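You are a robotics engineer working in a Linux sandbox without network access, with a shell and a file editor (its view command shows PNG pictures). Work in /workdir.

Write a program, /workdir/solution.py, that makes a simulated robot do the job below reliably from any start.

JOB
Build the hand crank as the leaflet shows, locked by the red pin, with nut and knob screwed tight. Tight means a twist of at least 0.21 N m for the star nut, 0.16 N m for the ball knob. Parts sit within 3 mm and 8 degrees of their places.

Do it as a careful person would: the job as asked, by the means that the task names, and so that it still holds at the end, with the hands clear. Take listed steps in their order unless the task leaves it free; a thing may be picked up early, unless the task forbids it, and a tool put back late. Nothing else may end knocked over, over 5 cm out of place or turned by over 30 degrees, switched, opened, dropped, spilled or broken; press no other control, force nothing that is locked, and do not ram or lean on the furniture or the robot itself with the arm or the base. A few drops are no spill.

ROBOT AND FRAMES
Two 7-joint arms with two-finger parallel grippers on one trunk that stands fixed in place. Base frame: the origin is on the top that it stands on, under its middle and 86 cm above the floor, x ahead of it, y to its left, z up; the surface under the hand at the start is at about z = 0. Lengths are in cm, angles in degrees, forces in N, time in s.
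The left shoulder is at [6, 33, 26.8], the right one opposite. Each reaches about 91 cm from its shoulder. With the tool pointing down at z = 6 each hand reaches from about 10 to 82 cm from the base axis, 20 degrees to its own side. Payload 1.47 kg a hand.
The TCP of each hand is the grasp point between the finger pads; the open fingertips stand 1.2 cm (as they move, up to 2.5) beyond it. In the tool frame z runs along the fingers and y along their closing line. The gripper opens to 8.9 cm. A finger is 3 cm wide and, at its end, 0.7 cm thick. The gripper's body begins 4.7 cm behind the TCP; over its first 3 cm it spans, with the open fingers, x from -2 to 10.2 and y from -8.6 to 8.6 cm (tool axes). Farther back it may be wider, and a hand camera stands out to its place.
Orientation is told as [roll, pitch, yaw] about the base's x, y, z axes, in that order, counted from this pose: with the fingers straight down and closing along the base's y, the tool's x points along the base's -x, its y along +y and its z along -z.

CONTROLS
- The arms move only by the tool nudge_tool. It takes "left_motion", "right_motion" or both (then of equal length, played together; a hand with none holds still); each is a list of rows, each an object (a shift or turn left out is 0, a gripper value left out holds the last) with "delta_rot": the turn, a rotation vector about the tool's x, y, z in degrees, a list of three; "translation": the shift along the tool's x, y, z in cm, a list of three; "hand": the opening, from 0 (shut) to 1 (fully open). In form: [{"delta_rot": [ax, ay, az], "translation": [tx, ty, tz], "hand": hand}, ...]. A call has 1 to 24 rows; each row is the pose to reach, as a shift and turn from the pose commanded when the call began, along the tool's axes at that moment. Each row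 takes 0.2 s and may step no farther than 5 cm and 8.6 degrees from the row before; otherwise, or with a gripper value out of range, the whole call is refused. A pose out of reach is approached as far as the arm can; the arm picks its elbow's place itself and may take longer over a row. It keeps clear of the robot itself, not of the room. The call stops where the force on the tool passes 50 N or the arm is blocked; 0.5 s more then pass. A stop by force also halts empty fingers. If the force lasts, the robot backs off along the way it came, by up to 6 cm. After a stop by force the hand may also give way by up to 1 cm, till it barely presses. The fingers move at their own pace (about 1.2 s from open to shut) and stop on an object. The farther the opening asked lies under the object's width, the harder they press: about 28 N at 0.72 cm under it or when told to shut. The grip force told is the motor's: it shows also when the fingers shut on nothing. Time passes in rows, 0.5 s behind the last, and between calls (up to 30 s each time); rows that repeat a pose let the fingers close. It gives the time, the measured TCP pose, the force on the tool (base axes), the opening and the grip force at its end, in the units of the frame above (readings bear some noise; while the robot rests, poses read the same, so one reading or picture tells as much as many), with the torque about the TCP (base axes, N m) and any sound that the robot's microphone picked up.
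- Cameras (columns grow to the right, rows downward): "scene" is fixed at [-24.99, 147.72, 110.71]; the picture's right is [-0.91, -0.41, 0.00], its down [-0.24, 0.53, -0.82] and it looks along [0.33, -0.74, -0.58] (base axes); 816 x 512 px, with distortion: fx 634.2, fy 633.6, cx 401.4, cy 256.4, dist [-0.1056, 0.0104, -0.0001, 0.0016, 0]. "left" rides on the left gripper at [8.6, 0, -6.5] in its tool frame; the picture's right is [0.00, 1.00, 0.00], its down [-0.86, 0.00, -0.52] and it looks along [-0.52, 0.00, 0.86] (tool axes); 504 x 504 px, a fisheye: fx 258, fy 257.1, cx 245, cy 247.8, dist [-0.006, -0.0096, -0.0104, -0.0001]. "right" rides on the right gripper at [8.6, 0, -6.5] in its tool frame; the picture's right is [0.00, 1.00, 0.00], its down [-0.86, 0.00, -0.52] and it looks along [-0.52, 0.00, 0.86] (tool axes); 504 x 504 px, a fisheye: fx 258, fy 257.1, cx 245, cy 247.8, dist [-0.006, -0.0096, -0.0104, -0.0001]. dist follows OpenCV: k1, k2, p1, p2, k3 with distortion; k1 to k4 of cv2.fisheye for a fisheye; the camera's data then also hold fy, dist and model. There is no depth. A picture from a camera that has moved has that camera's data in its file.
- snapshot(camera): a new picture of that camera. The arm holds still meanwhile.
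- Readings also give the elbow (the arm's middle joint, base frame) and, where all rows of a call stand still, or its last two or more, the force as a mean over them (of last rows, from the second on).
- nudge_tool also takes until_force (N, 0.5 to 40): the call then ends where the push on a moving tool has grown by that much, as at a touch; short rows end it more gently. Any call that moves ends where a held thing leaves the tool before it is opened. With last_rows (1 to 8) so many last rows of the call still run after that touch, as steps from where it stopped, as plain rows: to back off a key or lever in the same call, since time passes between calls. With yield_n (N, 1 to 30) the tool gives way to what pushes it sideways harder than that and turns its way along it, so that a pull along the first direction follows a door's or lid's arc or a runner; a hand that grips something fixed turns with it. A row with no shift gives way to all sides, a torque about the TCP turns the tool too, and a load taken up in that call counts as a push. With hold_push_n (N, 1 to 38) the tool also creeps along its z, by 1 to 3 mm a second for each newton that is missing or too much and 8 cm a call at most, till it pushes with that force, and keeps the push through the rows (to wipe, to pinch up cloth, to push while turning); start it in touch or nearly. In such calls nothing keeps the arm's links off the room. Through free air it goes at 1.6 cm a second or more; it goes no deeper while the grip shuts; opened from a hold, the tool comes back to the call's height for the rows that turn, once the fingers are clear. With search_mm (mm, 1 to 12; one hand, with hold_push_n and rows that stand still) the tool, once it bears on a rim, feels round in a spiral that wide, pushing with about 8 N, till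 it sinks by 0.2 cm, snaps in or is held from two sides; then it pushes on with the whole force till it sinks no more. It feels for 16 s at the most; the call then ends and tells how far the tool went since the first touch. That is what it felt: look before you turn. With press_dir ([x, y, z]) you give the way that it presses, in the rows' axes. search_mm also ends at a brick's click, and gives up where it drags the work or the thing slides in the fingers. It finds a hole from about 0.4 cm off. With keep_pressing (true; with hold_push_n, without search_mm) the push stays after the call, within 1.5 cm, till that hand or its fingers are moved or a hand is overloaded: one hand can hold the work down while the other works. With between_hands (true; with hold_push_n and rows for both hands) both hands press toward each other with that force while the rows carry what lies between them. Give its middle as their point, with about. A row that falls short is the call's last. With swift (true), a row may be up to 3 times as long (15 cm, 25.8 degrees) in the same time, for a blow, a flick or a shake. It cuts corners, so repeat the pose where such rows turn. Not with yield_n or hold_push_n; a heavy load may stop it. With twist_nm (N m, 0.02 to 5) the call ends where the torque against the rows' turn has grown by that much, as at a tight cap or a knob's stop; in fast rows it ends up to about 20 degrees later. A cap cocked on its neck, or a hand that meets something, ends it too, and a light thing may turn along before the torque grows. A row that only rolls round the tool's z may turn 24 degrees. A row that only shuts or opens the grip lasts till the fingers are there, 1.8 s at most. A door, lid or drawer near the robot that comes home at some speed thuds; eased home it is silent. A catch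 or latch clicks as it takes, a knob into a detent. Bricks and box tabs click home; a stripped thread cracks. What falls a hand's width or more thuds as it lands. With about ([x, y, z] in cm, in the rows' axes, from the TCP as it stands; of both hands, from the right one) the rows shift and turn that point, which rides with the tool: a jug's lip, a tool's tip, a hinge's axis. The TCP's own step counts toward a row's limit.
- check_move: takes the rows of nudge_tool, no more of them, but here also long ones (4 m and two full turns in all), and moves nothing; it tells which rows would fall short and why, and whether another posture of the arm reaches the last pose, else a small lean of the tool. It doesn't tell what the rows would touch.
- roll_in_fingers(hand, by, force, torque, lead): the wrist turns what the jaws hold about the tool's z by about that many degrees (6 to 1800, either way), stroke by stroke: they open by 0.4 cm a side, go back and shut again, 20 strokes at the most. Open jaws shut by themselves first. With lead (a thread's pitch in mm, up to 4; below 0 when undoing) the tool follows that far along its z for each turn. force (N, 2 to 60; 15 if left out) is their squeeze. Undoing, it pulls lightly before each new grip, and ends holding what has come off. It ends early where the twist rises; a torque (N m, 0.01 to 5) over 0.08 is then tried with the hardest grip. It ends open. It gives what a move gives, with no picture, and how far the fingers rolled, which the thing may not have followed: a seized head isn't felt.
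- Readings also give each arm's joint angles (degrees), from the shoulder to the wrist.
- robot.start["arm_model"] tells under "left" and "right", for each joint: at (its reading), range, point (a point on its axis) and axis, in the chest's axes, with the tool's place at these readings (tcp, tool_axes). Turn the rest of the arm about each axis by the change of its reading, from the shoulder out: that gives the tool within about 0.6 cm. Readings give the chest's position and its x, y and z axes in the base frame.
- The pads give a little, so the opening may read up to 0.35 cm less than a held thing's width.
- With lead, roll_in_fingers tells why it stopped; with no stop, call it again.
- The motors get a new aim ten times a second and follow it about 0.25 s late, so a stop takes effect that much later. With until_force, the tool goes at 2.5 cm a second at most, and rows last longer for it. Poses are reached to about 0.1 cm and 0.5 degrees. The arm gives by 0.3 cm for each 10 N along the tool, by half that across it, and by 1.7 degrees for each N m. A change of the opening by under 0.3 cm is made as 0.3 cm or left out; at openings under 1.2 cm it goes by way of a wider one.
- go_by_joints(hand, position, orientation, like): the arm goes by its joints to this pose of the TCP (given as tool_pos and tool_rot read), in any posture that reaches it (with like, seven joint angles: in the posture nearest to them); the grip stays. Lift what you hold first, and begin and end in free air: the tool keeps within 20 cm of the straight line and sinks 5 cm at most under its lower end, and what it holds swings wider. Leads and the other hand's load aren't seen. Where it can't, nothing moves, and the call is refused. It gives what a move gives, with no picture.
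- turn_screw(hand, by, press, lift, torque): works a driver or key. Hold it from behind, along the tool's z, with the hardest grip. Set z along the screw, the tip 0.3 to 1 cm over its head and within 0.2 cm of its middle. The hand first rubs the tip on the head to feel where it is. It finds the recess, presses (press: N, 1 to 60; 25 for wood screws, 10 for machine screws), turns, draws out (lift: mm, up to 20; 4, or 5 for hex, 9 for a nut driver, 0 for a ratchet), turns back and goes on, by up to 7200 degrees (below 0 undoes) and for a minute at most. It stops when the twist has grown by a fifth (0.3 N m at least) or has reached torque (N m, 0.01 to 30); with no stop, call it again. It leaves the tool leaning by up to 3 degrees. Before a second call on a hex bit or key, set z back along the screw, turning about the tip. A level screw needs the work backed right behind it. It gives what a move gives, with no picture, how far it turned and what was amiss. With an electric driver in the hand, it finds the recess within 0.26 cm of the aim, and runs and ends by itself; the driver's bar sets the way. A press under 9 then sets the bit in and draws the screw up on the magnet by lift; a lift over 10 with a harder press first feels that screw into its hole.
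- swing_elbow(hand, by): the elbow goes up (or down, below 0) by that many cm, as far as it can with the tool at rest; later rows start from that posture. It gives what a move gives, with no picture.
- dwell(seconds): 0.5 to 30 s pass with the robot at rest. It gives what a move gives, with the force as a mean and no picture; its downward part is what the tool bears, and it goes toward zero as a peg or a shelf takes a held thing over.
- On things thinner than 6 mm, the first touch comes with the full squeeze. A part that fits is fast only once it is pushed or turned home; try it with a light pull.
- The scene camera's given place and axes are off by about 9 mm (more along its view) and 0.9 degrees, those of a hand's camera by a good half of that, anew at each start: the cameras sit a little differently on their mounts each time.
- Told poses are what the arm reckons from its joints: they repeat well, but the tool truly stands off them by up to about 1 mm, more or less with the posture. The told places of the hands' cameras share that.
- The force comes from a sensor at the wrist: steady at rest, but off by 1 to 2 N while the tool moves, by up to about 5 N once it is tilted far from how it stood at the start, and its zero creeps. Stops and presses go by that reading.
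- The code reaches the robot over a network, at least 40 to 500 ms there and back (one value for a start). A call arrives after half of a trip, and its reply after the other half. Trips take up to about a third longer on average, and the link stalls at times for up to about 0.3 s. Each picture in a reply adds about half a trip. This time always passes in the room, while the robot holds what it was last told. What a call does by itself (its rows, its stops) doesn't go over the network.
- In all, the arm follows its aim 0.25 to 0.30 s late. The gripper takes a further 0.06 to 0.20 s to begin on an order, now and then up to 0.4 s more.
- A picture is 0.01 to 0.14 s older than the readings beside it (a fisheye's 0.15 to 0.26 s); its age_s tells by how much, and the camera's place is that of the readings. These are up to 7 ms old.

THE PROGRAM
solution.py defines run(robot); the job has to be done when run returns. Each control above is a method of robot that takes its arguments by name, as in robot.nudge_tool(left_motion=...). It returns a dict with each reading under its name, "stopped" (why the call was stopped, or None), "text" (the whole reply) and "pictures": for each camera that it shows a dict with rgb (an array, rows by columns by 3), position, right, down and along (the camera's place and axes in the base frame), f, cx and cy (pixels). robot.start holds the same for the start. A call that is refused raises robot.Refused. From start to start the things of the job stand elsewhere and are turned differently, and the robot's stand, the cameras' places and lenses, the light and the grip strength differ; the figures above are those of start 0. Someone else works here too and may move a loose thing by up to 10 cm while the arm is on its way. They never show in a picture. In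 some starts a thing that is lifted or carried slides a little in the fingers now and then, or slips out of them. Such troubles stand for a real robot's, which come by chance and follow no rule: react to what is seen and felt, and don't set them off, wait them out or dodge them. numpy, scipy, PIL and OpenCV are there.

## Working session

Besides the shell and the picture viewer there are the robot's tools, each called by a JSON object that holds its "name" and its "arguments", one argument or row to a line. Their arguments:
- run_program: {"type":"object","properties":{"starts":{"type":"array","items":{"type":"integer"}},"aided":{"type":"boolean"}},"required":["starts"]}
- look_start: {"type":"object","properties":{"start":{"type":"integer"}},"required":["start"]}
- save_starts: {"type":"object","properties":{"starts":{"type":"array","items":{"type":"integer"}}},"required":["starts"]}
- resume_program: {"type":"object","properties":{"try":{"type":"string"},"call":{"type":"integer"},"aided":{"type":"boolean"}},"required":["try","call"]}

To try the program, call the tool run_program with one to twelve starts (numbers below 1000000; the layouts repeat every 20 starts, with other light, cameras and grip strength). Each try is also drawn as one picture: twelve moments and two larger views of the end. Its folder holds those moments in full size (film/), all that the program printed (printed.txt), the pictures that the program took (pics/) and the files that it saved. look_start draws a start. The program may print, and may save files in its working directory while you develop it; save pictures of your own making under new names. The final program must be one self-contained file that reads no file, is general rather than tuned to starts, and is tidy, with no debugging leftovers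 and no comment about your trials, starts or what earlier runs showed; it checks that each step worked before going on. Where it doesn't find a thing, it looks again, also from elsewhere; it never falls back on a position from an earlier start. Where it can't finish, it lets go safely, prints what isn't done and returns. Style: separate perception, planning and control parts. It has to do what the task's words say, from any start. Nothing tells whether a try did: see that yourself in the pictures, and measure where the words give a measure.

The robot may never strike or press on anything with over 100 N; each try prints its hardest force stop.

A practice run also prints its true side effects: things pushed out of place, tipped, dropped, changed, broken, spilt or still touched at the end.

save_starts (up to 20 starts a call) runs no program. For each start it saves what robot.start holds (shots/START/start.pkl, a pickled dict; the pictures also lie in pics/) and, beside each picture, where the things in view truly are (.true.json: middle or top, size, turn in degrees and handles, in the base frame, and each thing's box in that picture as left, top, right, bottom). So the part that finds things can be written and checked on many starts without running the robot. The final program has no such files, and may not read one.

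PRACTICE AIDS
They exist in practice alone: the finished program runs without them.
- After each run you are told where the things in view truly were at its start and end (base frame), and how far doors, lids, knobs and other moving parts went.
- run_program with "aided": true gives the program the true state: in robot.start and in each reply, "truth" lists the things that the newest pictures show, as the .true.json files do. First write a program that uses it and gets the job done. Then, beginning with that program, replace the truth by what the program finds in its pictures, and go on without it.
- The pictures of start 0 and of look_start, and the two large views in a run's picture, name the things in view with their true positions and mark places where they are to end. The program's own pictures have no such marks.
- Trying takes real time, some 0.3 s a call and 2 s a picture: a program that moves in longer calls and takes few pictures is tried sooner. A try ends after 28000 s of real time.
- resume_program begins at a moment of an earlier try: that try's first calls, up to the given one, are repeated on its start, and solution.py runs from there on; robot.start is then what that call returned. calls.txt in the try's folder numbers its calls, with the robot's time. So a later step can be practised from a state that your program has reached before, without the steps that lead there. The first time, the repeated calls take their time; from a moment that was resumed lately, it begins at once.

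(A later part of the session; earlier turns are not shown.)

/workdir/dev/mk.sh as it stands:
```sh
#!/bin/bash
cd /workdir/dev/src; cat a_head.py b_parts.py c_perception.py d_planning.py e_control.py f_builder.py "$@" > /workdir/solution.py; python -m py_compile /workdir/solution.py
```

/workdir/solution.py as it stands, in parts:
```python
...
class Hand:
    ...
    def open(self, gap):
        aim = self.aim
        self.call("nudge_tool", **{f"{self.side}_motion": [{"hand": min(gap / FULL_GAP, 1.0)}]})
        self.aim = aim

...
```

```bash
cd /workdir; for d in $(ls -d runs/* | tail -2); do echo $d; grep -v "track_\|_find ball knob 2" $d/dbg.txt | cut -c1-150 | awk '!/_find/ || $6>0.5' | head -40; done
```

```text
runs/055_start15
1179 ===== ball knob pic 0
1187 inspect ball knob False 0.00/0.21 False 
1300 _find ball knob 3 0.81 [-3.8  14.34  1.79] t65.9 y-152.8 TRUE d[-0.   -0.06 -0.01] t68 y105.0 (26s)
1300 transfer ball knob lean 6 at [-0.02 -0.   -1.12] goal t0 grasp [-4.93 13.75  2.52] y-153 l60 release y-90 l6 checks 2 
1346 confirm ball knob True 0.91/0.91 [-3.8  14.29  1.78] t66.5 y-152.5 TRUE d[ 0.   -0.11 -0.02] t68 y105.0 
1358 confirm ball knob True 0.90/0.90 [-3.69 14.13  1.79] t68.2 y-152.3 TRUE d[-0.09 -0.07 -0.01] t68 y106.0 
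1358 in_hand 0.86 [ 0.02  0.01 -0.02] [-0.1  0.2  0. ] 
1382 ===== ball knob pic 26
1391 inspect ball knob False 0.00/0.22 False 
1421 _find ball knob 3 0.96 [26.69  6.04  5.32] t0.0 y-0.0 TRUE d[-0.01 -0.06  0.02] t0 y154.0 (42s)
1421 transfer ball knob lean 0 at [ 0.    0.   -1.25] goal t3 grasp [26.69  6.04  6.66] y-90 l0 release y-90 l3 checks 2 
1464 confirm ball knob True 0.87/0.87 [26.72  6.02  5.32] t0.0 y-0.0 TRUE d[ 0.02 -0.08  0.02] t0 y154.0 
1477 confirm ball knob True 0.94/0.94 [26.9   5.99  5.32] t0.1 y-0.0 TRUE d[ 0.   -0.11  0.02] t0 y154.0 
1477 in_hand 0.93 [ 0.05 -0.01 -0.06] [ 0.3  0.  -0. ] 
1488 in_hand 0.99 [-0.03 -0.06  0.05] [ 0.1  0.8 -0. ] 
1488 check_hold [36.22 13.15 14.41] t3.6 y-0.9 TRUE d[ 0.12 -0.15  0.01] t4 y153.0 3.74 
1496 lower True 0.75 [0.05 0.02] [-0.5 -1.2  0.9] 
1662 screw_down 5.89 None 
1670 tighten 0.49 3.74 
1683 inspect ball knob True 0.97/0.97 (array([ 0.11,  0.06, -0.1 ]), '[36.2  13.22 11.36] t3.6 y-91.1 TRUE d[-0.   -0.18 -0.14] t4 y153.0') 
runs/056_start7
1134 ===== ball knob pic 0
1142 inspect ball knob False 0.00/0.21 False 
1281 _find ball knob 3 0.98 [-2.83 14.36  1.99] t114.3 y-31.6 TRUE d[ 0.07 -0.04  0.09] t115 y51.0 (41s)
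1281 transfer ball knob None 3 
1281 transfer ball knob lean 74 at [ 0.55 -0.   -0.45] goal t66 grasp [-1.97 13.84  3.77] y-212 l40 release y-235 l14 checks 37 
1334 confirm ball knob True 0.94/0.94 [-2.78 14.37  1.95] t114.8 y-32.0 TRUE d[ 0.12 -0.03  0.05] t115 y51.0 
1349 confirm ball knob True 0.88/0.88 [-2.89 14.44  1.92] t115.0 y-31.8 TRUE d[ 0.01 -0.06  0.02] t114 y51.0 
1349 in_hand 0.87 [-0.03 -0.   -0.  ] [ 0.  -1.2  0. ] 
1370 ===== ball knob pic 26
1381 inspect ball knob False 0.00/0.26 False 
1411 _find ball knob 3 0.96 [21.61  5.88  5.14] t67.1 y-65.6 TRUE d[ 0.01 -0.02  0.14] t68 y39.0 (34s)
1411 transfer ball knob lean 16 at [-1.05 -0.   -0.91] goal t0 grasp [22.22  5.42  6.92] y-72 l51 release y-92 l16 checks 2 
1455 confirm ball knob True 0.76/0.76 [21.65  5.84  5.13] t66.6 y-65.1 TRUE d[ 0.05 -0.06  0.13] t68 y39.0 
1463 TROUBLE the fingers met something beside it [22.3   5.42  7.92] 5.34 
1467 ===== ball knob pic 37
1475 inspect ball knob False 0.00/0.25 False 
1505 _find ball knob 3 0.97 [21.62  5.9   5.19] t63.5 y-63.3 TRUE d[ 0.02 -0.    0.19] t68 y39.0 (32s)
1505 transfer ball knob lean 13 at [-1.05 -0.   -0.99] goal t0 grasp [21.59  5.19  6.94] y-56 l51 release y-95 l13 checks 2 
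1551 confirm ball knob True 0.83/0.83 [21.62  5.86  5.18] t63.6 y-62.9 TRUE d[ 0.02 -0.04  0.18] t68 y39.0 
1558 TROUBLE the fingers met something beside it [21.59  5.17  7.96] 5.34 
1562 ===== ball knob pic 48
1571 inspect ball knob False 0.00/0.25 False 
1603 _find ball knob 3 0.96 [21.59  5.87  5.14] t67.0 y-65.6 TRUE d[-0.01 -0.03  0.14] t68 y39.0 (37s)
1603 drag ball knob (array([21.61,  5.81,  9.54]), -89.99999999999999, 0.00011459665253710227, array([ 5.8 , -1.55,  0.  ])) 
1678 ===== ball knob pic 58
1687 inspect ball knob False 0.00/0.20 False 
1718 _find ball knob 3 0.96 [19.22  4.18  5.21] t87.2 y-65.1 TRUE d[ 0.02 -0.02  0.01] t90 y-157.0 (44s)
1718 transfer ball knob lean 37 at [-0.55 -0.   -0.53] goal t0 grasp [19.39  2.86  6.8 ] y-64 l52 release y-98 l37 checks 3 
1764 confirm ball knob True 0.92/0.92 [19.29  4.12  5.2 ] t87.0 y-65.1 TRUE d[ 0.09 -0.08  0.  ] t90 y-157.0 
1780 confirm ball knob True 0.79/0.79 [19.32  4.12  5.2 ] t86.5 y-65.0 TRUE d[ 0.12 -0.18  0.  ] t90 y-157.0 
1780 in_hand 0.80 [-0.1  -0.    0.18] [-0.3  0.2  0. ] 
1801 ===== ball knob pic 70
1810 inspect ball knob False 0.00/0.22 False 
1840 _find ball knob 3 0.94 [21.86  6.06  5.37] t0.0 y0.0 TRUE d[ 0.06 -0.04  0.07] t0 y93.0 (46s)
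1840 transfer ball knob lean 0 at [-0.    0.   -1.25] goal t3 grasp [21.86  6.06  6.71] y-90 l0 release y-90 l3 checks 2 
1884 confirm ball knob True 0.94/0.94 [21.86  6.06  5.37] t0.0 y-0.0 TRUE d[ 0.06 -0.04  0.07] t0 y93.0 
1893 confirm ball knob True 0.90/0.90 [21.9   6.04  5.37] t0.0 y-0.0 TRUE d[ 0.   -0.06  0.07] t0 y93.0 
1893 in_hand 0.90 [ 0.   -0.    0.01] [0.1 0.4 0. ] 
1895 TROUBLE it slipped out of the fingers [21.84  6.04 13.47] 1.13 
1897 ===== ball knob pic 82
```

```bash
cd /workdir; for d in runs/04[2-9]* runs/05*; do [ -f $d/dbg.txt ] && awk '/=====/{p=$3} /screw_down/{s=$3} /tighten/{printf "%s:%s(%s) ", p, $3, s}' $d/dbg.txt; done | tr ' ' '\n' | sort | tr '\n' ' '; echo; grep -il "crack" runs/05*/printed.txt runs/05*/dbg.txt; tail -22 runs/056_start7/dbg.txt | grep -v track_ | cut -c1-150
```

```text
ball:0.27(5.89) ball:0.27(5.89) ball:0.28(5.87) ball:0.28(5.89) ball:0.28(5.89) ball:0.28(5.89) ball:0.29(5.87) ball:0.29(5.87) ball:0.29(5.87) ball:0.29(5.87) ball:0.29(5.87) ball:0.29(5.87) ball:0.29(5.87) ball:0.29(5.88) ball:0.29(5.89) ball:0.29(5.89) ball:0.29(5.89) ball:0.29(5.89) ball:0.29(5.89) ball:0.30(5.87) ball:0.30(5.87) ball:0.30(5.89) ball:0.30(5.89) ball:0.30(5.89) ball:0.30(5.89) ball:0.30(5.92) ball:0.31(5.87) ball:0.31(5.87) ball:0.31(5.89) ball:0.31(5.89) ball:0.31(5.89) ball:0.31(5.92) ball:0.39(5.92) ball:0.48(5.87) ball:0.49(5.89) star:0.34(0.00) star:0.34(0.00) star:0.34(6.00) star:0.34(6.00) star:0.34(6.00) star:0.34(6.03) star:0.34(6.06) star:0.34(6.06) star:0.34(6.08) star:0.34(6.11) star:0.35(0.00) star:0.35(6.03) star:0.35(6.03) star:0.35(6.03) star:0.35(6.03) star:0.35(6.03) star:0.35(6.06) star:0.35(6.07) star:0.35(6.07) star:0.36(6.00) star:0.36(6.06) star:0.36(6.06) star:0.37(0.00) star:0.37(0.00) star:0.37(6.08) star:0.37(6.87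) star:0.38(6.00) star:0.38(6.03) star:0.38(6.06) star:0.38(6.08) star:0.38(6.08) star:0.39(6.08) star:0.39(6.08) star:0.39(6.08) star:0.39(6.08) star:0.40(0.00) star:0.40(0.00) star:0.40(6.08) star:0.40(6.12) star:0.41(6.00) star:0.41(6.03) star:0.41(6.08) star:0.41(6.08) star:0.43(0.00) star:0.44(0.00) star:0.44(0.00) 
2212 in_hand 0.87 [-0.29 -0.06  0.38] [ 0.1 -1.   0. ] 
2241 ===== ball knob pic 116
2255 inspect ball knob False 0.00/0.24 False 
2285 _find ball knob 2 0.93 [22.11  6.15  5.37] t0.0 y-0.0 TRUE d[ 0.01 -0.05  0.07] t0 y-107.0 
2285 _find ball knob 3 0.94 [22.11  6.15  5.37] t0.0 y0.0 TRUE d[ 0.01 -0.05  0.07] t0 y-107.0 (50s)
2285 transfer ball knob lean 0 at [ 0.   -0.   -1.25] goal t3 grasp [22.11  6.15  6.71] y-90 l0 release y-90 l3 checks 2 
2329 confirm ball knob True 0.94/0.94 [22.12  6.14  5.37] t0.0 y-0.0 TRUE d[ 0.02 -0.06  0.07] t0 y-107.0 
2341 confirm ball knob True 0.92/0.92 [22.14  6.12  5.37] t0.0 y-0.0 TRUE d[ 0.04 -0.08  0.07] t0 y-107.0 
2341 in_hand 0.91 [ 0.01 -0.    0.01] [ 0.   0.4 -0. ] 
2351 in_hand 0.95 [-0.03 -0.    0.04] [ 0.   0.6 -0. ] 
2351 check_hold [31.16 13.32 14.54] t3.1 y0.4 TRUE d[ 0.06 -0.08  0.04] t3 y-106.0 3.67 
2361 lower True 0.71 [-0.04 -0.02] [-0.5 -0.8  0.1] 
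2529 screw_down 5.88 None 
2533 tighten 0.29 3.63 
2549 inspect ball knob True 0.96/0.96 (array([ 0.14, -0.  , -0.22]), '[31.19 13.27 11.4 ] t3.0 y-90.6 TRUE d[-0.01 -0.13 -0.1 ] t4 y-105.0') 
```

```bash
cd /workdir/dev; ./mk.sh; cd ..; wc -l solution.py; awk 'length>120{print FILENAME": "FNR}' solution.py; grep -n "open(\|pickle\|truth\|print(" solution.py | grep -v "hand.open\|self.open\|def open"; python - <<'EOF'
import ast,re
s=open('/workdir/solution.py').read(); t=ast.parse(s)
names=set()
for n in ast.walk(t):
    if isinstance(n,(ast.FunctionDef,ast.ClassDef)): names.add(n.name)
    if isinstance(n,ast.Name) and isinstance(n.ctx,ast.Store): names.add(n.id)
    if isinstance(n,ast.arg): names.add(n.arg)
print([n for n in names if len(re.findall(r'\b'+n+r'\b',s))<2])
EOF
cp solution.py dev/final_a.py; rm -rf dev/src_bak_056; cp -r dev/src dev/src_bak_056
```

```text
1813 solution.py
1761:                print(f"{part.name}: {trouble}")
1801:            print(f"The hand could not be taken away: {trouble}")
1803:        print("Not fitted: " + ", ".join(undone) if undone else "The crank is built, locked and screwed tight.")
1811:        print(f"Stopped: {trouble}")
['__matmul__']
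```

```bash
cd /workdir; cmp solution.py dev/final_a.py && echo same; ls runs | tail -3
```

```text
same
054_start15
055_start15
056_start7
```

{"name": "run_program", "arguments": {
  "starts": [120,341,562,783,1004,1225,1446,1667,1888,2109],
  "aided": false
}}

```text
start 120: the program ran to its end; ended at 1099 s after 561 calls; force stops 0; side effects: none; picture: runs/057_start120/film.png
truly, at the start (base frame, cm): bronze thrust washer middle [26.8, 48.0, 4.3], turned -90.0 degrees; brass bushing middle [30.3, 55.5, 5.2], turned -90.0 degrees; chain sprocket middle [38.3, 49.0, 5.1], turned -90.0 degrees; crank arm middle [41.8, 12.2, 4.5], turned -90.0 degrees; steel top washer middle [25.8, 40.0, 4.2], turned -90.0 degrees; lock pin middle [31.3, 6.5, 6.9], turned -90.0 degrees; star nut middle [26.3, 22.0, 4.1], turned -90.0 degrees; ball knob middle [28.3, 14.0, 5.3], turned -90.0 degrees; nut middle [58.4, 51.8, 37.6], turned 102.0 degrees; wing nut middle [58.4, 42.1, 38.1], turned 102.0 degrees; bottom third sixteen-drawer parts cabinet drawer middle [61.3, 50.2, 38.9], slid to 0.0 (shut 0.0, open 12.5); bottom second sixteen-drawer parts cabinet drawer middle [61.3, 59.9, 38.9], slid to 0.0 (shut 0.0, open 12.5); bottom right sixteen-drawer parts cabinet drawer middle [61.3, 40.5, 38.9], slid to 0.0 (shut 0.0, open 12.5); bottom left sixteen-drawer parts cabinet drawer middle [61.3, 69.6, 38.9], slid to 0.0 (shut 0.0, open 12.5); crank mount middle [36.3, 31.0, 8.1], turned -90.0 degrees; paint can lid middle [58.0, 70.0, 9.8], turned -90.0 degrees
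truly, at the end (base frame, cm): bronze thrust washer middle [36.3, 36.0, 6.8], turned -91.0 degrees; chain sprocket middle [36.3, 36.0, 8.9], turned -91.0 degrees; crank arm middle [36.3, 30.2, 9.9], turned -90.0 degrees; steel top washer middle [36.3, 36.0, 10.9], turned -92.0 degrees; lock pin middle [36.3, 29.5, 8.0], turned -90.0 degrees; star nut middle [36.3, 36.0, 11.9], turned -108.0 degrees; ball knob middle [36.3, 23.4, 11.5], turned -89.0 degrees; crank mount middle [36.3, 31.0, 8.1], turned -90.0 degrees; crank parts board middle [34.3, 31.0, 4.3], turned -90.0 degrees; corded drill middle [39.1, -40.1, 3.1], turned -180.0 degrees; crank leaflet middle [58.0, 28.0, 13.0], turned -90.0 degrees; drill trigger middle [37.1, -38.4, 2.3], slid to -0.0 (shut 0.0, open 0.8); wing nut middle [58.4, 42.1, 38.1], turned 102.0 degrees; drill chuck middle [50.6, -33.5, 3.1], turned to 0.0 degrees (shut 0.0, open 360.0); bottom right sixteen-drawer parts cabinet drawer middle [61.3, 40.5, 38.9], slid to 0.0 (shut 0.0, open 12.5); burred steel strip middle [41.0, -15.0, 0.3], turned 86.0 degrees
truly, parts that move: bottom third sixteen-drawer parts cabinet drawer slides from 0 (shut) to 125 (open) mm: 0 at the start, 0 to 0 on the way, 0 at the end; bottom second sixteen-drawer parts cabinet drawer slides from 0 (shut) to 125 (open) mm: 0 at the start, 0 to 0 on the way, 0 at the end; bottom right sixteen-drawer parts cabinet drawer slides from 0 (shut) to 125 (open) mm: 0 at the start, 0 to 0 on the way, 0 at the end; bottom left sixteen-drawer parts cabinet drawer slides from 0 (shut) to 125 (open) mm: 0 at the start, 0 to 0 on the way, 0 at the end; drill chuck turns from 0 (shut) to 360 (open) degrees: 0 at the start, 0 to 0 on the way, 0 at the end; nail slides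 from 0 (shut) to 36 (open) mm: 0 at the start, 0 to 0 on the way, 0 at the end; drill trigger slides from 0 (shut) to 8 (open) mm: -0 at the start, -0 to -0 on the way, -0 at the end
The crank is built, locked and screwed tight.

start 341: the program ran to its end; ended at 1222 s after 627 calls; force stops 0; side effects: none; picture: runs/057_start341/film.png
truly, at the start (base frame, cm): bronze thrust washer middle [26.8, 38.0, 4.3], turned -90.0 degrees; brass bushing middle [30.3, 45.5, 5.2], turned -90.0 degrees; chain sprocket middle [38.3, 39.0, 5.1], turned -90.0 degrees; crank arm middle [41.8, 2.2, 4.5], turned -90.0 degrees; steel top washer middle [25.8, 30.0, 4.2], turned -90.0 degrees; lock pin middle [31.3, -3.5, 6.9], turned -90.0 degrees; star nut middle [26.3, 12.0, 4.1], turned -90.0 degrees; ball knob middle [28.3, 4.0, 5.3], turned -90.0 degrees; nut middle [58.4, 41.8, 37.6], turned 102.0 degrees; bottom second sixteen-drawer parts cabinet drawer middle [61.3, 49.9, 38.9], slid to 0.0 (shut 0.0, open 12.5); bottom third sixteen-drawer parts cabinet drawer middle [61.3, 40.2, 38.9], slid to 0.0 (shut 0.0, open 12.5); wing nut middle [58.4, 32.1, 38.1], turned 102.0 degrees; bottom right sixteen-drawer parts cabinet drawer middle [61.3, 30.5, 38.9], slid to 0.0 (shut 0.0, open 12.5); paint can lid middle [58.0, 60.0, 9.8], turned -90.0 degrees; blue paint can middle [58.0, 60.0, 4.9], turned -90.0 degrees; crank mount middle [36.3, 21.0, 8.1], turned -90.0 degrees
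truly, at the end (base frame, cm): chain sprocket middle [36.3, 26.1, 8.9], turned -91.0 degrees; crank arm middle [36.2, 20.2, 9.9], turned -91.0 degrees; steel top washer middle [36.3, 26.1, 10.9], turned -91.0 degrees; lock pin middle [36.2, 19.6, 8.0], turned -91.0 degrees; star nut middle [36.3, 26.1, 11.9], turned -112.0 degrees; ball knob middle [36.1, 13.4, 11.5], turned -91.0 degrees; crank mount middle [36.3, 21.1, 8.1], turned -90.0 degrees; crank parts board middle [34.3, 21.0, 4.3], turned -90.0 degrees; burred steel strip middle [41.0, -25.0, 0.3], turned 86.0 degrees; nail middle [56.0, -25.0, 8.1], slid to 0.0 (shut 0.0, open 3.6); bottom right sixteen-drawer parts cabinet drawer middle [61.3, 30.5, 38.9], slid to 0.0 (shut 0.0, open 12.5); crank leaflet middle [58.0, 18.0, 13.0], turned -90.0 degrees; bottom third sixteen-drawer parts cabinet drawer middle [61.3, 40.2, 38.9], slid to 0.0 (shut 0.0, open 12.5); corded drill middle [39.1, -50.1, 3.1], turned -180.0 degrees; block with a started nail middle [56.0, -25.0, 3.2], turned 83.0 degrees; drill trigger middle [37.1, -48.4, 2.3], slid to -0.0 (shut 0.0, open 0.8)
truly, parts that move: bottom second sixteen-drawer parts cabinet drawer slides from 0 (shut) to 125 (open) mm: 0 at the start, 0 to 0 on the way, 0 at the end; bottom third sixteen-drawer parts cabinet drawer slides from 0 (shut) to 125 (open) mm: 0 at the start, 0 to 0 on the way, 0 at the end; bottom right sixteen-drawer parts cabinet drawer slides from 0 (shut) to 125 (open) mm: 0 at the start, 0 to 0 on the way, 0 at the end; nail slides from 0 (shut) to 36 (open) mm: 0 at the start, 0 to 0 on the way, 0 at the end; drill chuck turns from 0 (shut) to 360 (open) degrees: 0 at the start, 0 to 0 on the way, 0 at the end; drill trigger slides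 from 0 (shut) to 8 (open) mm: -0 at the start, -0 to -0 on the way, -0 at the end
The crank is built, locked and screwed tight.

start 562: the program ran to its end; ended at 1119 s after 604 calls; force stops 0; side effects: none; picture: runs/057_start562/film.png
truly, at the start (base frame, cm): bronze thrust washer middle [26.8, 48.0, 4.3], turned -90.0 degrees; brass bushing middle [30.3, 55.5, 5.2], turned -90.0 degrees; chain sprocket middle [38.3, 49.0, 5.1], turned -90.0 degrees; crank arm middle [41.8, 12.2, 4.5], turned -90.0 degrees; steel top washer middle [25.8, 40.0, 4.2], turned -90.0 degrees; lock pin middle [31.3, 6.5, 6.9], turned -90.0 degrees; star nut middle [26.3, 22.0, 4.1], turned -90.0 degrees; ball knob middle [28.3, 14.0, 5.3], turned -90.0 degrees; wing nut middle [58.4, 42.1, 38.1], turned 102.0 degrees; crank mount middle [36.3, 31.0, 8.1], turned -90.0 degrees; bottom right sixteen-drawer parts cabinet drawer middle [61.3, 40.5, 38.9], slid to 0.0 (shut 0.0, open 12.5); crank leaflet middle [58.0, 28.0, 13.0], turned -90.0 degrees; crank parts board middle [34.3, 31.0, 4.3], turned -90.0 degrees; burred steel strip middle [41.0, -15.0, 0.3], turned 86.0 degrees; plywood sample middle [30.0, 71.0, 0.6], turned 90.0 degrees; block with a started nail middle [56.0, -15.0, 3.2], turned 83.0 degrees
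truly, at the end (base frame, cm): chain sprocket middle [36.3, 36.1, 8.9], turned -91.0 degrees; crank arm middle [36.2, 30.2, 9.9], turned -91.0 degrees; steel top washer middle [36.3, 36.1, 10.9], turned -91.0 degrees; lock pin middle [36.2, 29.6, 8.0], turned -92.0 degrees; star nut middle [36.3, 36.1, 11.9], turned -110.0 degrees; ball knob middle [36.1, 23.4, 11.5], turned -91.0 degrees; crank mount middle [36.3, 31.1, 8.1], turned -90.0 degrees; crank parts board middle [34.3, 31.0, 4.3], turned -90.0 degrees; corded drill middle [39.1, -40.1, 3.1], turned -180.0 degrees; crank leaflet middle [58.0, 28.0, 13.0], turned -90.0 degrees; drill trigger middle [37.1, -38.4, 2.3], slid to -0.0 (shut 0.0, open 0.8); wing nut middle [58.4, 42.1, 38.1], turned 102.0 degrees; drill chuck middle [50.6, -33.5, 3.1], turned to 0.0 degrees (shut 0.0, open 360.0); bottom right sixteen-drawer parts cabinet drawer middle [61.3, 40.5, 38.9], slid to 0.0 (shut 0.0, open 12.5); burred steel strip middle [41.0, -15.0, 0.3], turned 86.0 degrees; nail middle [56.0, -15.0, 8.1], slid to 0.0 (shut 0.0, open 3.6)
truly, parts that move: bottom right sixteen-drawer parts cabinet drawer slides from 0 (shut) to 125 (open) mm: 0 at the start, 0 to 0 on the way, 0 at the end; drill trigger slides from 0 (shut) to 8 (open) mm: -0 at the start, -0 to -0 on the way, -0 at the end; drill chuck turns from 0 (shut) to 360 (open) degrees: 0 at the start, 0 to 0 on the way, 0 at the end; bottom third sixteen-drawer parts cabinet drawer slides from 0 (shut) to 125 (open) mm: 0 at the start, 0 to 0 on the way, 0 at the end; nail slides from 0 (shut) to 36 (open) mm: 0 at the start, 0 to 0 on the way, 0 at the end
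The crank is built, locked and screwed tight.

start 783: the program ran to its end; ended at 1336 s after 775 calls; force stops 0; side effects: none; picture: runs/057_start783/film.png
truly, at the start (base frame, cm): bronze thrust washer middle [26.8, 38.0, 4.3], turned -90.0 degrees; brass bushing middle [30.3, 45.5, 5.2], turned -90.0 degrees; chain sprocket middle [38.3, 39.0, 5.1], turned -90.0 degrees; crank arm middle [41.8, 2.2, 4.5], turned -90.0 degrees; steel top washer middle [25.8, 30.0, 4.2], turned -90.0 degrees; lock pin middle [31.3, -3.5, 6.9], turned -90.0 degrees; star nut middle [26.3, 12.0, 4.1], turned -90.0 degrees; ball knob middle [28.3, 4.0, 5.3], turned -90.0 degrees; wing nut middle [58.4, 32.1, 38.1], turned 102.0 degrees; paint can lid middle [58.0, 60.0, 9.8], turned -90.0 degrees; bottom right sixteen-drawer parts cabinet drawer middle [61.3, 30.5, 38.9], slid to 0.0 (shut 0.0, open 12.5); crank mount middle [36.3, 21.0, 8.1], turned -90.0 degrees; blue paint can middle [58.0, 60.0, 4.9], turned -90.0 degrees; crank leaflet middle [58.0, 18.0, 13.0], turned -90.0 degrees; crank parts board middle [34.3, 21.0, 4.3], turned -90.0 degrees; plywood sample middle [30.0, 61.0, 0.6], turned 90.0 degrees
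truly, at the end (base frame, cm): chain sprocket middle [36.3, 26.1, 8.9], turned 179.0 degrees; crank arm middle [36.2, 20.2, 9.9], turned -91.0 degrees; steel top washer middle [36.4, 26.1, 10.9], turned -91.0 degrees; lock pin middle [36.2, 19.6, 8.0], turned -90.0 degrees; star nut middle [36.3, 26.1, 11.9], turned -111.0 degrees; ball knob middle [36.0, 13.4, 11.5], turned -91.0 degrees; crank mount middle [36.3, 21.1, 8.1], turned -90.0 degrees; crank parts board middle [34.3, 21.0, 4.3], turned -90.0 degrees; wing nut middle [58.4, 32.1, 38.1], turned 102.0 degrees; burred steel strip middle [41.0, -25.0, 0.3], turned 86.0 degrees; nail middle [56.0, -25.0, 8.1], slid to 0.0 (shut 0.0, open 3.6); bottom right sixteen-drawer parts cabinet drawer middle [61.3, 30.5, 38.9], slid to 0.0 (shut 0.0, open 12.5); crank leaflet middle [58.0, 18.0, 13.0], turned -90.0 degrees; corded drill middle [39.1, -50.1, 3.1], turned -180.0 degrees; block with a started nail middle [56.0, -25.0, 3.2], turned 83.0 degrees; drill trigger middle [37.1, -48.4, 2.3], slid to -0.0 (shut 0.0, open 0.8)
truly, parts that move: bottom right sixteen-drawer parts cabinet drawer slides from 0 (shut) to 125 (open) mm: 0 at the start, 0 to 0 on the way, 0 at the end; nail slides from 0 (shut) to 36 (open) mm: 0 at the start, 0 to 0 on the way, 0 at the end; drill chuck turns from 0 (shut) to 360 (open) degrees: 0 at the start, 0 to 0 on the way, 0 at the end; drill trigger slides from 0 (shut) to 8 (open) mm: -0 at the start, -0 to -0 on the way, -0 at the end
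brass bushing: it slipped out of the fingers
brass bushing: it slipped out of the fingers
sprocket: it slipped out of the fingers
The crank is built, locked and screwed tight.

start 1004: the program ran to its end; ended at 1146 s after 636 calls; force stops 0; side effects: none; picture: runs/057_start1004/film.png
truly, at the start (base frame, cm): bronze thrust washer middle [26.8, 38.0, 4.3], turned -90.0 degrees; brass bushing middle [30.3, 45.5, 5.2], turned -90.0 degrees; chain sprocket middle [38.3, 39.0, 5.1], turned -90.0 degrees; crank arm middle [41.8, 2.2, 4.5], turned -90.0 degrees; steel top washer middle [25.8, 30.0, 4.2], turned -90.0 degrees; lock pin middle [31.3, -3.5, 6.9], turned -90.0 degrees; star nut middle [26.3, 12.0, 4.1], turned -90.0 degrees; ball knob middle [28.3, 4.0, 5.3], turned -90.0 degrees; nut middle [58.4, 41.8, 37.6], turned 102.0 degrees; bottom second sixteen-drawer parts cabinet drawer middle [61.3, 49.9, 38.9], slid to 0.0 (shut 0.0, open 12.5); bottom third sixteen-drawer parts cabinet drawer middle [61.3, 40.2, 38.9], slid to 0.0 (shut 0.0, open 12.5); wing nut middle [58.4, 32.0, 38.1], turned 102.0 degrees; crank leaflet middle [58.0, 18.0, 13.0], turned -90.0 degrees; bottom left sixteen-drawer parts cabinet drawer middle [61.3, 59.6, 38.9], slid to 0.0 (shut 0.0, open 12.5); bottom right sixteen-drawer parts cabinet drawer middle [61.3, 30.5, 38.9], slid to 0.0 (shut 0.0, open 12.5); nail middle [56.0, -25.0, 8.1], slid to 0.0 (shut 0.0, open 3.6)
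truly, at the end (base frame, cm): chain sprocket middle [36.2, 26.1, 8.9], turned -91.0 degrees; crank arm middle [36.2, 20.3, 9.9], turned -91.0 degrees; steel top washer middle [36.2, 26.1, 10.9], turned -90.0 degrees; lock pin middle [36.2, 19.6, 8.0], turned -91.0 degrees; star nut middle [36.2, 26.1, 11.9], turned -109.0 degrees; ball knob middle [36.1, 13.4, 11.5], turned -89.0 degrees; crank mount middle [36.3, 21.1, 8.1], turned -90.0 degrees; crank parts board middle [34.3, 21.0, 4.3], turned -90.0 degrees; wing nut middle [58.4, 32.0, 38.1], turned 102.0 degrees; nut middle [58.4, 41.8, 37.6], turned 102.0 degrees; burred steel strip middle [41.0, -25.0, 0.3], turned 86.0 degrees; nail middle [56.0, -25.0, 8.1], slid to 0.0 (shut 0.0, open 3.6); bottom right sixteen-drawer parts cabinet drawer middle [61.3, 30.5, 38.9], slid to 0.0 (shut 0.0, open 12.5); crank leaflet middle [58.0, 18.0, 13.0], turned -90.0 degrees; bottom third sixteen-drawer parts cabinet drawer middle [61.3, 40.2, 38.9], slid to 0.0 (shut 0.0, open 12.5); corded drill middle [39.1, -50.1, 3.1], turned 180.0 degrees
truly, parts that move: bottom second sixteen-drawer parts cabinet drawer slides from 0 (shut) to 125 (open) mm: 0 at the start, 0 to 0 on the way, 0 at the end; bottom third sixteen-drawer parts cabinet drawer slides from 0 (shut) to 125 (open) mm: 0 at the start, 0 to 0 on the way, 0 at the end; bottom left sixteen-drawer parts cabinet drawer slides from 0 (shut) to 125 (open) mm: 0 at the start, 0 to 0 on the way, 0 at the end; bottom right sixteen-drawer parts cabinet drawer slides from 0 (shut) to 125 (open) mm: 0 at the start, 0 to 0 on the way, 0 at the end; nail slides from 0 (shut) to 36 (open) mm: 0 at the start, 0 to 0 on the way, 0 at the end; drill chuck turns from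 0 (shut) to 360 (open) degrees: 0 at the start, 0 to 0 on the way, 0 at the end
star nut: it is no longer where it was
The crank is built, locked and screwed tight.

start 1225: the program ran to its end; ended at 1321 s after 660 calls; force stops 0; side effects: none; picture: runs/057_start1225/film.png
truly, at the start (base frame, cm): bronze thrust washer middle [26.8, 38.0, 4.3], turned -90.0 degrees; brass bushing middle [30.3, 45.5, 5.2], turned -90.0 degrees; chain sprocket middle [38.3, 39.0, 5.1], turned -90.0 degrees; crank arm middle [41.8, 2.2, 4.5], turned -90.0 degrees; steel top washer middle [25.8, 30.0, 4.2], turned -90.0 degrees; lock pin middle [31.3, -3.5, 6.9], turned -90.0 degrees; star nut middle [26.3, 12.0, 4.1], turned -90.0 degrees; ball knob middle [28.3, 4.0, 5.3], turned -90.0 degrees; nut middle [58.4, 41.8, 37.6], turned 102.0 degrees; bottom third sixteen-drawer parts cabinet drawer middle [61.3, 40.2, 38.9], slid to 0.0 (shut 0.0, open 12.5); paint can lid middle [58.0, 60.0, 9.8], turned -90.0 degrees; bottom right sixteen-drawer parts cabinet drawer middle [61.3, 30.5, 38.9], slid to 0.0 (shut 0.0, open 12.5); blue paint can middle [58.0, 60.0, 4.9], turned -90.0 degrees; plywood sample middle [30.0, 61.0, 0.6], turned 90.0 degrees; crank mount middle [36.3, 21.0, 8.1], turned -90.0 degrees; crank leaflet middle [58.0, 18.0, 13.0], turned -90.0 degrees
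truly, at the end (base frame, cm): chain sprocket middle [36.4, 26.1, 8.9], turned -91.0 degrees; crank arm middle [36.3, 20.2, 9.9], turned -91.0 degrees; steel top washer middle [36.4, 26.1, 10.9], turned -90.0 degrees; lock pin middle [36.3, 19.6, 8.0], turned -91.0 degrees; star nut middle [36.4, 26.1, 11.9], turned -134.0 degrees; ball knob middle [36.2, 13.4, 11.5], turned -45.0 degrees; crank mount middle [36.3, 21.1, 8.1], turned -90.0 degrees; crank parts board middle [34.3, 21.0, 4.3], turned -90.0 degrees; burred steel strip middle [41.0, -25.0, 0.3], turned 86.0 degrees; nail middle [56.0, -25.0, 8.1], slid to 0.0 (shut 0.0, open 3.6); crank leaflet middle [58.0, 18.0, 13.0], turned -90.0 degrees; corded drill middle [39.1, -50.1, 3.1], turned 180.0 degrees; block with a started nail middle [56.0, -25.0, 3.2], turned 83.0 degrees; drill trigger middle [37.1, -48.4, 2.3], slid to -0.0 (shut 0.0, open 0.8); drill chuck middle [50.6, -43.5, 3.1], turned to 0.0 degrees (shut 0.0, open 360.0); plywood sample middle [30.0, 61.0, 0.6], turned 90.0 degrees
truly, parts that move: bottom third sixteen-drawer parts cabinet drawer slides from 0 (shut) to 125 (open) mm: 0 at the start, 0 to 0 on the way, 0 at the end; bottom right sixteen-drawer parts cabinet drawer slides from 0 (shut) to 125 (open) mm: 0 at the start, 0 to 0 on the way, 0 at the end; nail slides from 0 (shut) to 36 (open) mm: 0 at the start, 0 to 0 on the way, 0 at the end; drill chuck turns from 0 (shut) to 360 (open) degrees: 0 at the start, 0 to 0 on the way, 0 at the end; drill trigger slides from 0 (shut) to 8 (open) mm: -0 at the start, -0 to -0 on the way, -0 at the end
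ball knob: it slipped out of the fingers
The crank is built, locked and screwed tight.

start 1446: the program ran to its end; ended at 1401 s after 696 calls; force stops 0; side effects: none; picture: runs/057_start1446/film.png
truly, at the start (base frame, cm): bronze thrust washer middle [26.8, 48.0, 4.3], turned -90.0 degrees; brass bushing middle [30.3, 55.5, 5.2], turned -90.0 degrees; chain sprocket middle [38.3, 49.0, 5.1], turned -90.0 degrees; crank arm middle [41.8, 12.2, 4.5], turned -90.0 degrees; steel top washer middle [25.8, 40.0, 4.2], turned -90.0 degrees; lock pin middle [31.3, 6.5, 6.9], turned -90.0 degrees; star nut middle [26.3, 22.0, 4.1], turned -90.0 degrees; ball knob middle [28.3, 14.0, 5.3], turned -90.0 degrees; nut middle [58.4, 51.8, 37.6], turned 102.0 degrees; wing nut middle [58.4, 42.1, 38.1], turned 102.0 degrees; bottom third sixteen-drawer parts cabinet drawer middle [61.3, 50.2, 38.9], slid to 0.0 (shut 0.0, open 12.5); nut middle [61.6, 48.7, 37.6], turned 70.0 degrees; bottom right sixteen-drawer parts cabinet drawer middle [61.3, 40.5, 38.9], slid to 0.0 (shut 0.0, open 12.5); bottom second sixteen-drawer parts cabinet drawer middle [61.3, 59.9, 38.9], slid to 0.0 (shut 0.0, open 12.5); wing nut middle [61.6, 39.0, 38.1], turned 70.0 degrees; bottom left sixteen-drawer parts cabinet drawer middle [61.3, 69.6, 38.9], slid to 0.0 (shut 0.0, open 12.5)
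truly, at the end (base frame, cm): chain sprocket middle [36.3, 36.1, 8.9], turned -92.0 degrees; crank arm middle [36.2, 30.3, 9.9], turned -92.0 degrees; steel top washer middle [36.3, 36.1, 10.9], turned -91.0 degrees; lock pin middle [36.2, 29.6, 8.0], turned 60.0 degrees; star nut middle [36.3, 36.1, 11.9], turned -111.0 degrees; ball knob middle [36.0, 23.4, 11.5], turned -96.0 degrees; crank mount middle [36.3, 31.1, 8.1], turned -90.0 degrees; crank parts board middle [34.3, 31.0, 4.3], turned -90.0 degrees; corded drill middle [39.1, -40.1, 3.1], turned -180.0 degrees; crank leaflet middle [58.0, 28.0, 13.0], turned -90.0 degrees; drill trigger middle [37.1, -38.4, 2.3], slid to -0.0 (shut 0.0, open 0.8); wing nut middle [58.4, 42.1, 38.1], turned 102.0 degrees; drill chuck middle [50.6, -33.5, 3.1], turned to 0.0 degrees (shut 0.0, open 360.0); wing nut middle [61.6, 39.0, 38.1], turned 70.0 degrees; bottom right sixteen-drawer parts cabinet drawer middle [61.3, 40.5, 38.9], slid to 0.0 (shut 0.0, open 12.5); burred steel strip middle [41.0, -15.0, 0.3], turned 86.0 degrees
truly, parts that move: bottom third sixteen-drawer parts cabinet drawer slides from 0 (shut) to 125 (open) mm: 0 at the start, 0 to 0 on the way, 0 at the end; bottom right sixteen-drawer parts cabinet drawer slides from 0 (shut) to 125 (open) mm: 0 at the start, 0 to 0 on the way, 0 at the end; bottom second sixteen-drawer parts cabinet drawer slides from 0 (shut) to 125 (open) mm: 0 at the start, 0 to 0 on the way, 0 at the end; bottom left sixteen-drawer parts cabinet drawer slides from 0 (shut) to 125 (open) mm: 0 at the start, 0 to 0 on the way, 0 at the end; drill chuck turns from 0 (shut) to 360 (open) degrees: 0 at the start, 0 to 0 on the way, 0 at the end; nail slides from 0 (shut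) to 36 (open) mm: 0 at the start, 0 to 0 on the way, 0 at the end; drill trigger slides from 0 (shut) to 8 (open) mm: -0 at the start, -0 to -0 on the way, -0 at the end
red pin: it slipped out of the fingers
The crank is built, locked and screwed tight.

start 1667: the program ran to its end; ended at 1072 s after 542 calls; force stops 0; side effects: none; picture: runs/057_start1667/film.png
truly, at the start (base frame, cm): bronze thrust washer middle [21.8, 38.0, 4.3], turned -90.0 degrees; brass bushing middle [25.3, 45.5, 5.2], turned -90.0 degrees; chain sprocket middle [33.3, 39.0, 5.1], turned -90.0 degrees; crank arm middle [36.8, 2.2, 4.5], turned -90.0 degrees; steel top washer middle [20.8, 30.0, 4.2], turned -90.0 degrees; lock pin middle [26.3, -3.5, 6.9], turned -90.0 degrees; star nut middle [21.3, 12.0, 4.1], turned -90.0 degrees; ball knob middle [23.3, 4.0, 5.3], turned -90.0 degrees; bottom right sixteen-drawer parts cabinet drawer middle [56.3, 30.5, 38.9], slid to 0.0 (shut 0.0, open 12.5); wing nut middle [53.4, 32.1, 38.1], turned 102.0 degrees; plywood sample middle [25.0, 61.0, 0.6], turned 90.0 degrees; bright steel slide plate middle [24.0, 81.0, 0.4], turned 90.0 degrees; nut middle [53.4, 61.2, 37.6], turned 102.0 degrees; crank leaflet middle [53.0, 18.0, 13.0], turned -90.0 degrees; washer middle [38.0, 75.0, 0.1], turned 90.0 degrees; crank mount middle [31.3, 21.0, 8.1], turned -90.0 degrees
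truly, at the end (base frame, cm): bronze thrust washer middle [31.2, 26.1, 6.8], turned -60.0 degrees; chain sprocket middle [31.2, 26.1, 8.9], turned -90.0 degrees; crank arm middle [31.2, 20.3, 9.9], turned -90.0 degrees; steel top washer middle [31.2, 26.1, 10.9], turned -105.0 degrees; lock pin middle [31.2, 19.6, 8.0], turned -90.0 degrees; star nut middle [31.2, 26.1, 11.9], turned -120.0 degrees; ball knob middle [31.2, 13.4, 11.5], turned -90.0 degrees; crank mount middle [31.2, 21.1, 8.1], turned -90.0 degrees; wing nut middle [53.4, 32.1, 38.1], turned 102.0 degrees; crank parts board middle [29.3, 21.0, 4.3], turned -90.0 degrees; nut middle [53.4, 41.8, 37.6], turned 102.0 degrees; bottom right sixteen-drawer parts cabinet drawer middle [56.3, 30.5, 38.9], slid to 0.0 (shut 0.0, open 12.5); nail middle [51.0, -25.0, 8.1], slid to 0.0 (shut 0.0, open 3.6); bottom third sixteen-drawer parts cabinet drawer middle [56.3, 40.2, 38.9], slid to 0.0 (shut 0.0, open 12.5); crank leaflet middle [53.0, 18.0, 13.0], turned -90.0 degrees; burred steel strip middle [36.0, -25.0, 0.3], turned 86.0 degrees
truly, parts that move: bottom right sixteen-drawer parts cabinet drawer slides from 0 (shut) to 125 (open) mm: 0 at the start, 0 to 0 on the way, 0 at the end; nail slides from 0 (shut) to 36 (open) mm: 0 at the start, 0 to 0 on the way, 0 at the end; drill chuck turns from 0 (shut) to 360 (open) degrees: 0 at the start, 0 to 0 on the way, 0 at the end; bottom second sixteen-drawer parts cabinet drawer slides from 0 (shut) to 125 (open) mm: 0 at the start, 0 to 0 on the way, 0 at the end; bottom third sixteen-drawer parts cabinet drawer slides from 0 (shut) to 125 (open) mm: 0 at the start, 0 to 0 on the way, 0 at the end; bottom left sixteen-drawer parts cabinet drawer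 slides from 0 (shut) to 125 (open) mm: 0 at the start, 0 to 0 on the way, 0 at the end
The crank is built, locked and screwed tight.

start 1888: the program ran to its end; ended at 1251 s after 557 calls; force stops 0; side effects: none; picture: runs/057_start1888/film.png
truly, at the start (base frame, cm): bronze thrust washer middle [26.8, 38.0, 4.3], turned -90.0 degrees; brass bushing middle [30.3, 45.5, 5.2], turned -90.0 degrees; chain sprocket middle [38.3, 39.0, 5.1], turned -90.0 degrees; crank arm middle [41.8, 2.2, 4.5], turned -90.0 degrees; steel top washer middle [25.8, 30.0, 4.2], turned -90.0 degrees; lock pin middle [31.3, -3.5, 6.9], turned -90.0 degrees; star nut middle [26.3, 12.0, 4.1], turned -90.0 degrees; ball knob middle [28.3, 4.0, 5.3], turned -90.0 degrees; crank mount middle [36.3, 21.0, 8.1], turned -90.0 degrees; crank leaflet middle [58.0, 18.0, 13.0], turned -90.0 degrees; paint can lid middle [58.0, 60.0, 9.8], turned -90.0 degrees; plywood sample middle [30.0, 61.0, 0.6], turned 90.0 degrees; crank parts board middle [34.3, 21.0, 4.3], turned -90.0 degrees; bottom right sixteen-drawer parts cabinet drawer middle [61.3, 30.5, 38.9], slid to 0.0 (shut 0.0, open 12.5); blue paint can middle [58.0, 60.0, 4.9], turned -90.0 degrees; washer middle [43.0, 75.0, 0.1], turned 90.0 degrees
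truly, at the end (base frame, cm): chain sprocket middle [36.3, 26.0, 8.9], turned -91.0 degrees; crank arm middle [36.3, 20.2, 9.9], turned -91.0 degrees; steel top washer middle [36.3, 26.1, 10.9], turned -91.0 degrees; lock pin middle [36.3, 19.5, 8.0], turned -88.0 degrees; star nut middle [36.3, 26.0, 11.9], turned -109.0 degrees; ball knob middle [36.1, 13.4, 11.5], turned -90.0 degrees; crank mount middle [36.3, 21.0, 8.1], turned -90.0 degrees; crank parts board middle [34.3, 21.0, 4.3], turned -90.0 degrees; burred steel strip middle [41.0, -25.0, 0.3], turned 86.0 degrees; nail middle [56.0, -25.0, 8.1], slid to 0.0 (shut 0.0, open 3.6); crank leaflet middle [58.0, 18.0, 13.0], turned -90.0 degrees; corded drill middle [39.1, -50.1, 3.1], turned -180.0 degrees; block with a started nail middle [56.0, -25.0, 3.2], turned 83.0 degrees; drill trigger middle [37.1, -48.4, 2.3], slid to -0.0 (shut 0.0, open 0.8); drill chuck middle [50.6, -43.5, 3.1], turned to 0.0 degrees (shut 0.0, open 360.0); plywood sample middle [30.0, 61.0, 0.6], turned 90.0 degrees
truly, parts that move: bottom right sixteen-drawer parts cabinet drawer slides from 0 (shut) to 125 (open) mm: 0 at the start, 0 to 0 on the way, 0 at the end; nail slides from 0 (shut) to 36 (open) mm: 0 at the start, 0 to 0 on the way, 0 at the end; drill trigger slides from 0 (shut) to 8 (open) mm: -0 at the start, -0 to -0 on the way, -0 at the end; drill chuck turns from 0 (shut) to 360 (open) degrees: 0 at the start, 0 to 0 on the way, 0 at the end
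The crank is built, locked and screwed tight.

start 2109: the program ran to its end; ended at 1637 s after 764 calls; force stops 1, the hardest at 50 N; side effects: none; picture: runs/057_start2109/film.png
truly, at the start (base frame, cm): bronze thrust washer middle [21.8, 43.0, 4.3], turned -90.0 degrees; brass bushing middle [25.3, 50.5, 5.2], turned -90.0 degrees; chain sprocket middle [33.3, 44.0, 5.1], turned -90.0 degrees; crank arm middle [36.8, 7.2, 4.5], turned -90.0 degrees; steel top washer middle [20.8, 35.0, 4.2], turned -90.0 degrees; lock pin middle [26.3, 1.5, 6.9], turned -90.0 degrees; star nut middle [21.3, 17.0, 4.1], turned -90.0 degrees; ball knob middle [23.3, 9.0, 5.3], turned -90.0 degrees; crank leaflet middle [53.0, 23.0, 13.0], turned -90.0 degrees; nail middle [51.0, -20.0, 8.1], slid to 0.0 (shut 0.0, open 3.6); block with a started nail middle [51.0, -20.0, 3.2], turned 83.0 degrees; bottom right sixteen-drawer parts cabinet drawer middle [56.3, 35.5, 38.9], slid to 0.0 (shut 0.0, open 12.5); wing nut middle [53.4, 37.1, 38.1], turned 102.0 degrees; crank mount middle [31.3, 26.0, 8.1], turned -90.0 degrees; burred steel strip middle [36.0, -20.0, 0.3], turned 86.0 degrees; crank parts board middle [29.3, 26.0, 4.3], turned -90.0 degrees
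truly, at the end (base frame, cm): chain sprocket middle [31.3, 31.1, 8.9], turned -90.0 degrees; crank arm middle [31.4, 25.3, 9.9], turned -90.0 degrees; steel top washer middle [31.3, 31.1, 10.9], turned -62.0 degrees; lock pin middle [31.4, 24.6, 8.0], turned -91.0 degrees; star nut middle [31.3, 31.1, 11.9], turned -111.0 degrees; ball knob middle [31.4, 18.4, 11.5], turned -84.0 degrees; crank mount middle [31.4, 26.1, 8.1], turned -90.0 degrees; crank parts board middle [29.3, 26.0, 4.3], turned -90.0 degrees; wing nut middle [53.4, 37.1, 38.1], turned 102.0 degrees; crank leaflet middle [53.0, 23.0, 13.0], turned -90.0 degrees; bottom right sixteen-drawer parts cabinet drawer middle [56.3, 35.5, 38.9], slid to 0.0 (shut 0.0, open 12.5); nail middle [51.0, -20.0, 8.1], slid to 0.0 (shut 0.0, open 3.6); nut middle [53.4, 46.8, 37.6], turned 102.0 degrees; corded drill middle [34.1, -45.1, 3.1], turned -180.0 degrees; bottom third sixteen-drawer parts cabinet drawer middle [56.3, 45.2, 38.9], slid to 0.0 (shut 0.0, open 12.5); burred steel strip middle [36.0, -20.0, 0.3], turned 86.0 degrees
truly, parts that move: nail slides from 0 (shut) to 36 (open) mm: 0 at the start, 0 to 0 on the way, 0 at the end; bottom right sixteen-drawer parts cabinet drawer slides from 0 (shut) to 125 (open) mm: 0 at the start, 0 to 0 on the way, 0 at the end; drill chuck turns from 0 (shut) to 360 (open) degrees: 0 at the start, 0 to 0 on the way, 0 at the end; bottom third sixteen-drawer parts cabinet drawer slides from 0 (shut) to 125 (open) mm: 0 at the start, 0 to 0 on the way, 0 at the end; bottom second sixteen-drawer parts cabinet drawer slides from 0 (shut) to 125 (open) mm: 0 at the start, 0 to 0 on the way, 0 at the end
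bronze washer: it slipped out of the fingers
The crank is built, locked and screwed tight.
```

```bash
cd /workdir; cmp solution.py dev/final_a.py && echo "solution.py unchanged"; for d in runs/057_*; do cmp -s $d/solution.py solution.py || echo "differs $d"; done; python - <<'EOF'
import glob,cv2,numpy as np
T=[]
for s in [120,341,562,783,1004,1225,1446,1667,1888,2109]:
    P=sorted(glob.glob(f'/workdir/runs/057_start{s}/pics/*_left.png'),key=lambda p:int(p.split('/')[-1].split('_')[0]))
    a=cv2.imread(P[-1])[0:380,110:400]; b=cv2.imread(P[-2])[60:380,130:370]
    a=np.uint8(255*(a/255)**.75); cv2.putText(a,str(s),(4,18),0,.6,(0,0,255),2); T.append(a)
cv2.imwrite('/workdir/dev/ends.png',np.vstack([np.hstack(T[:5]),np.hstack(T[5:])]))
EOF
```

```text
solution.py unchanged
```

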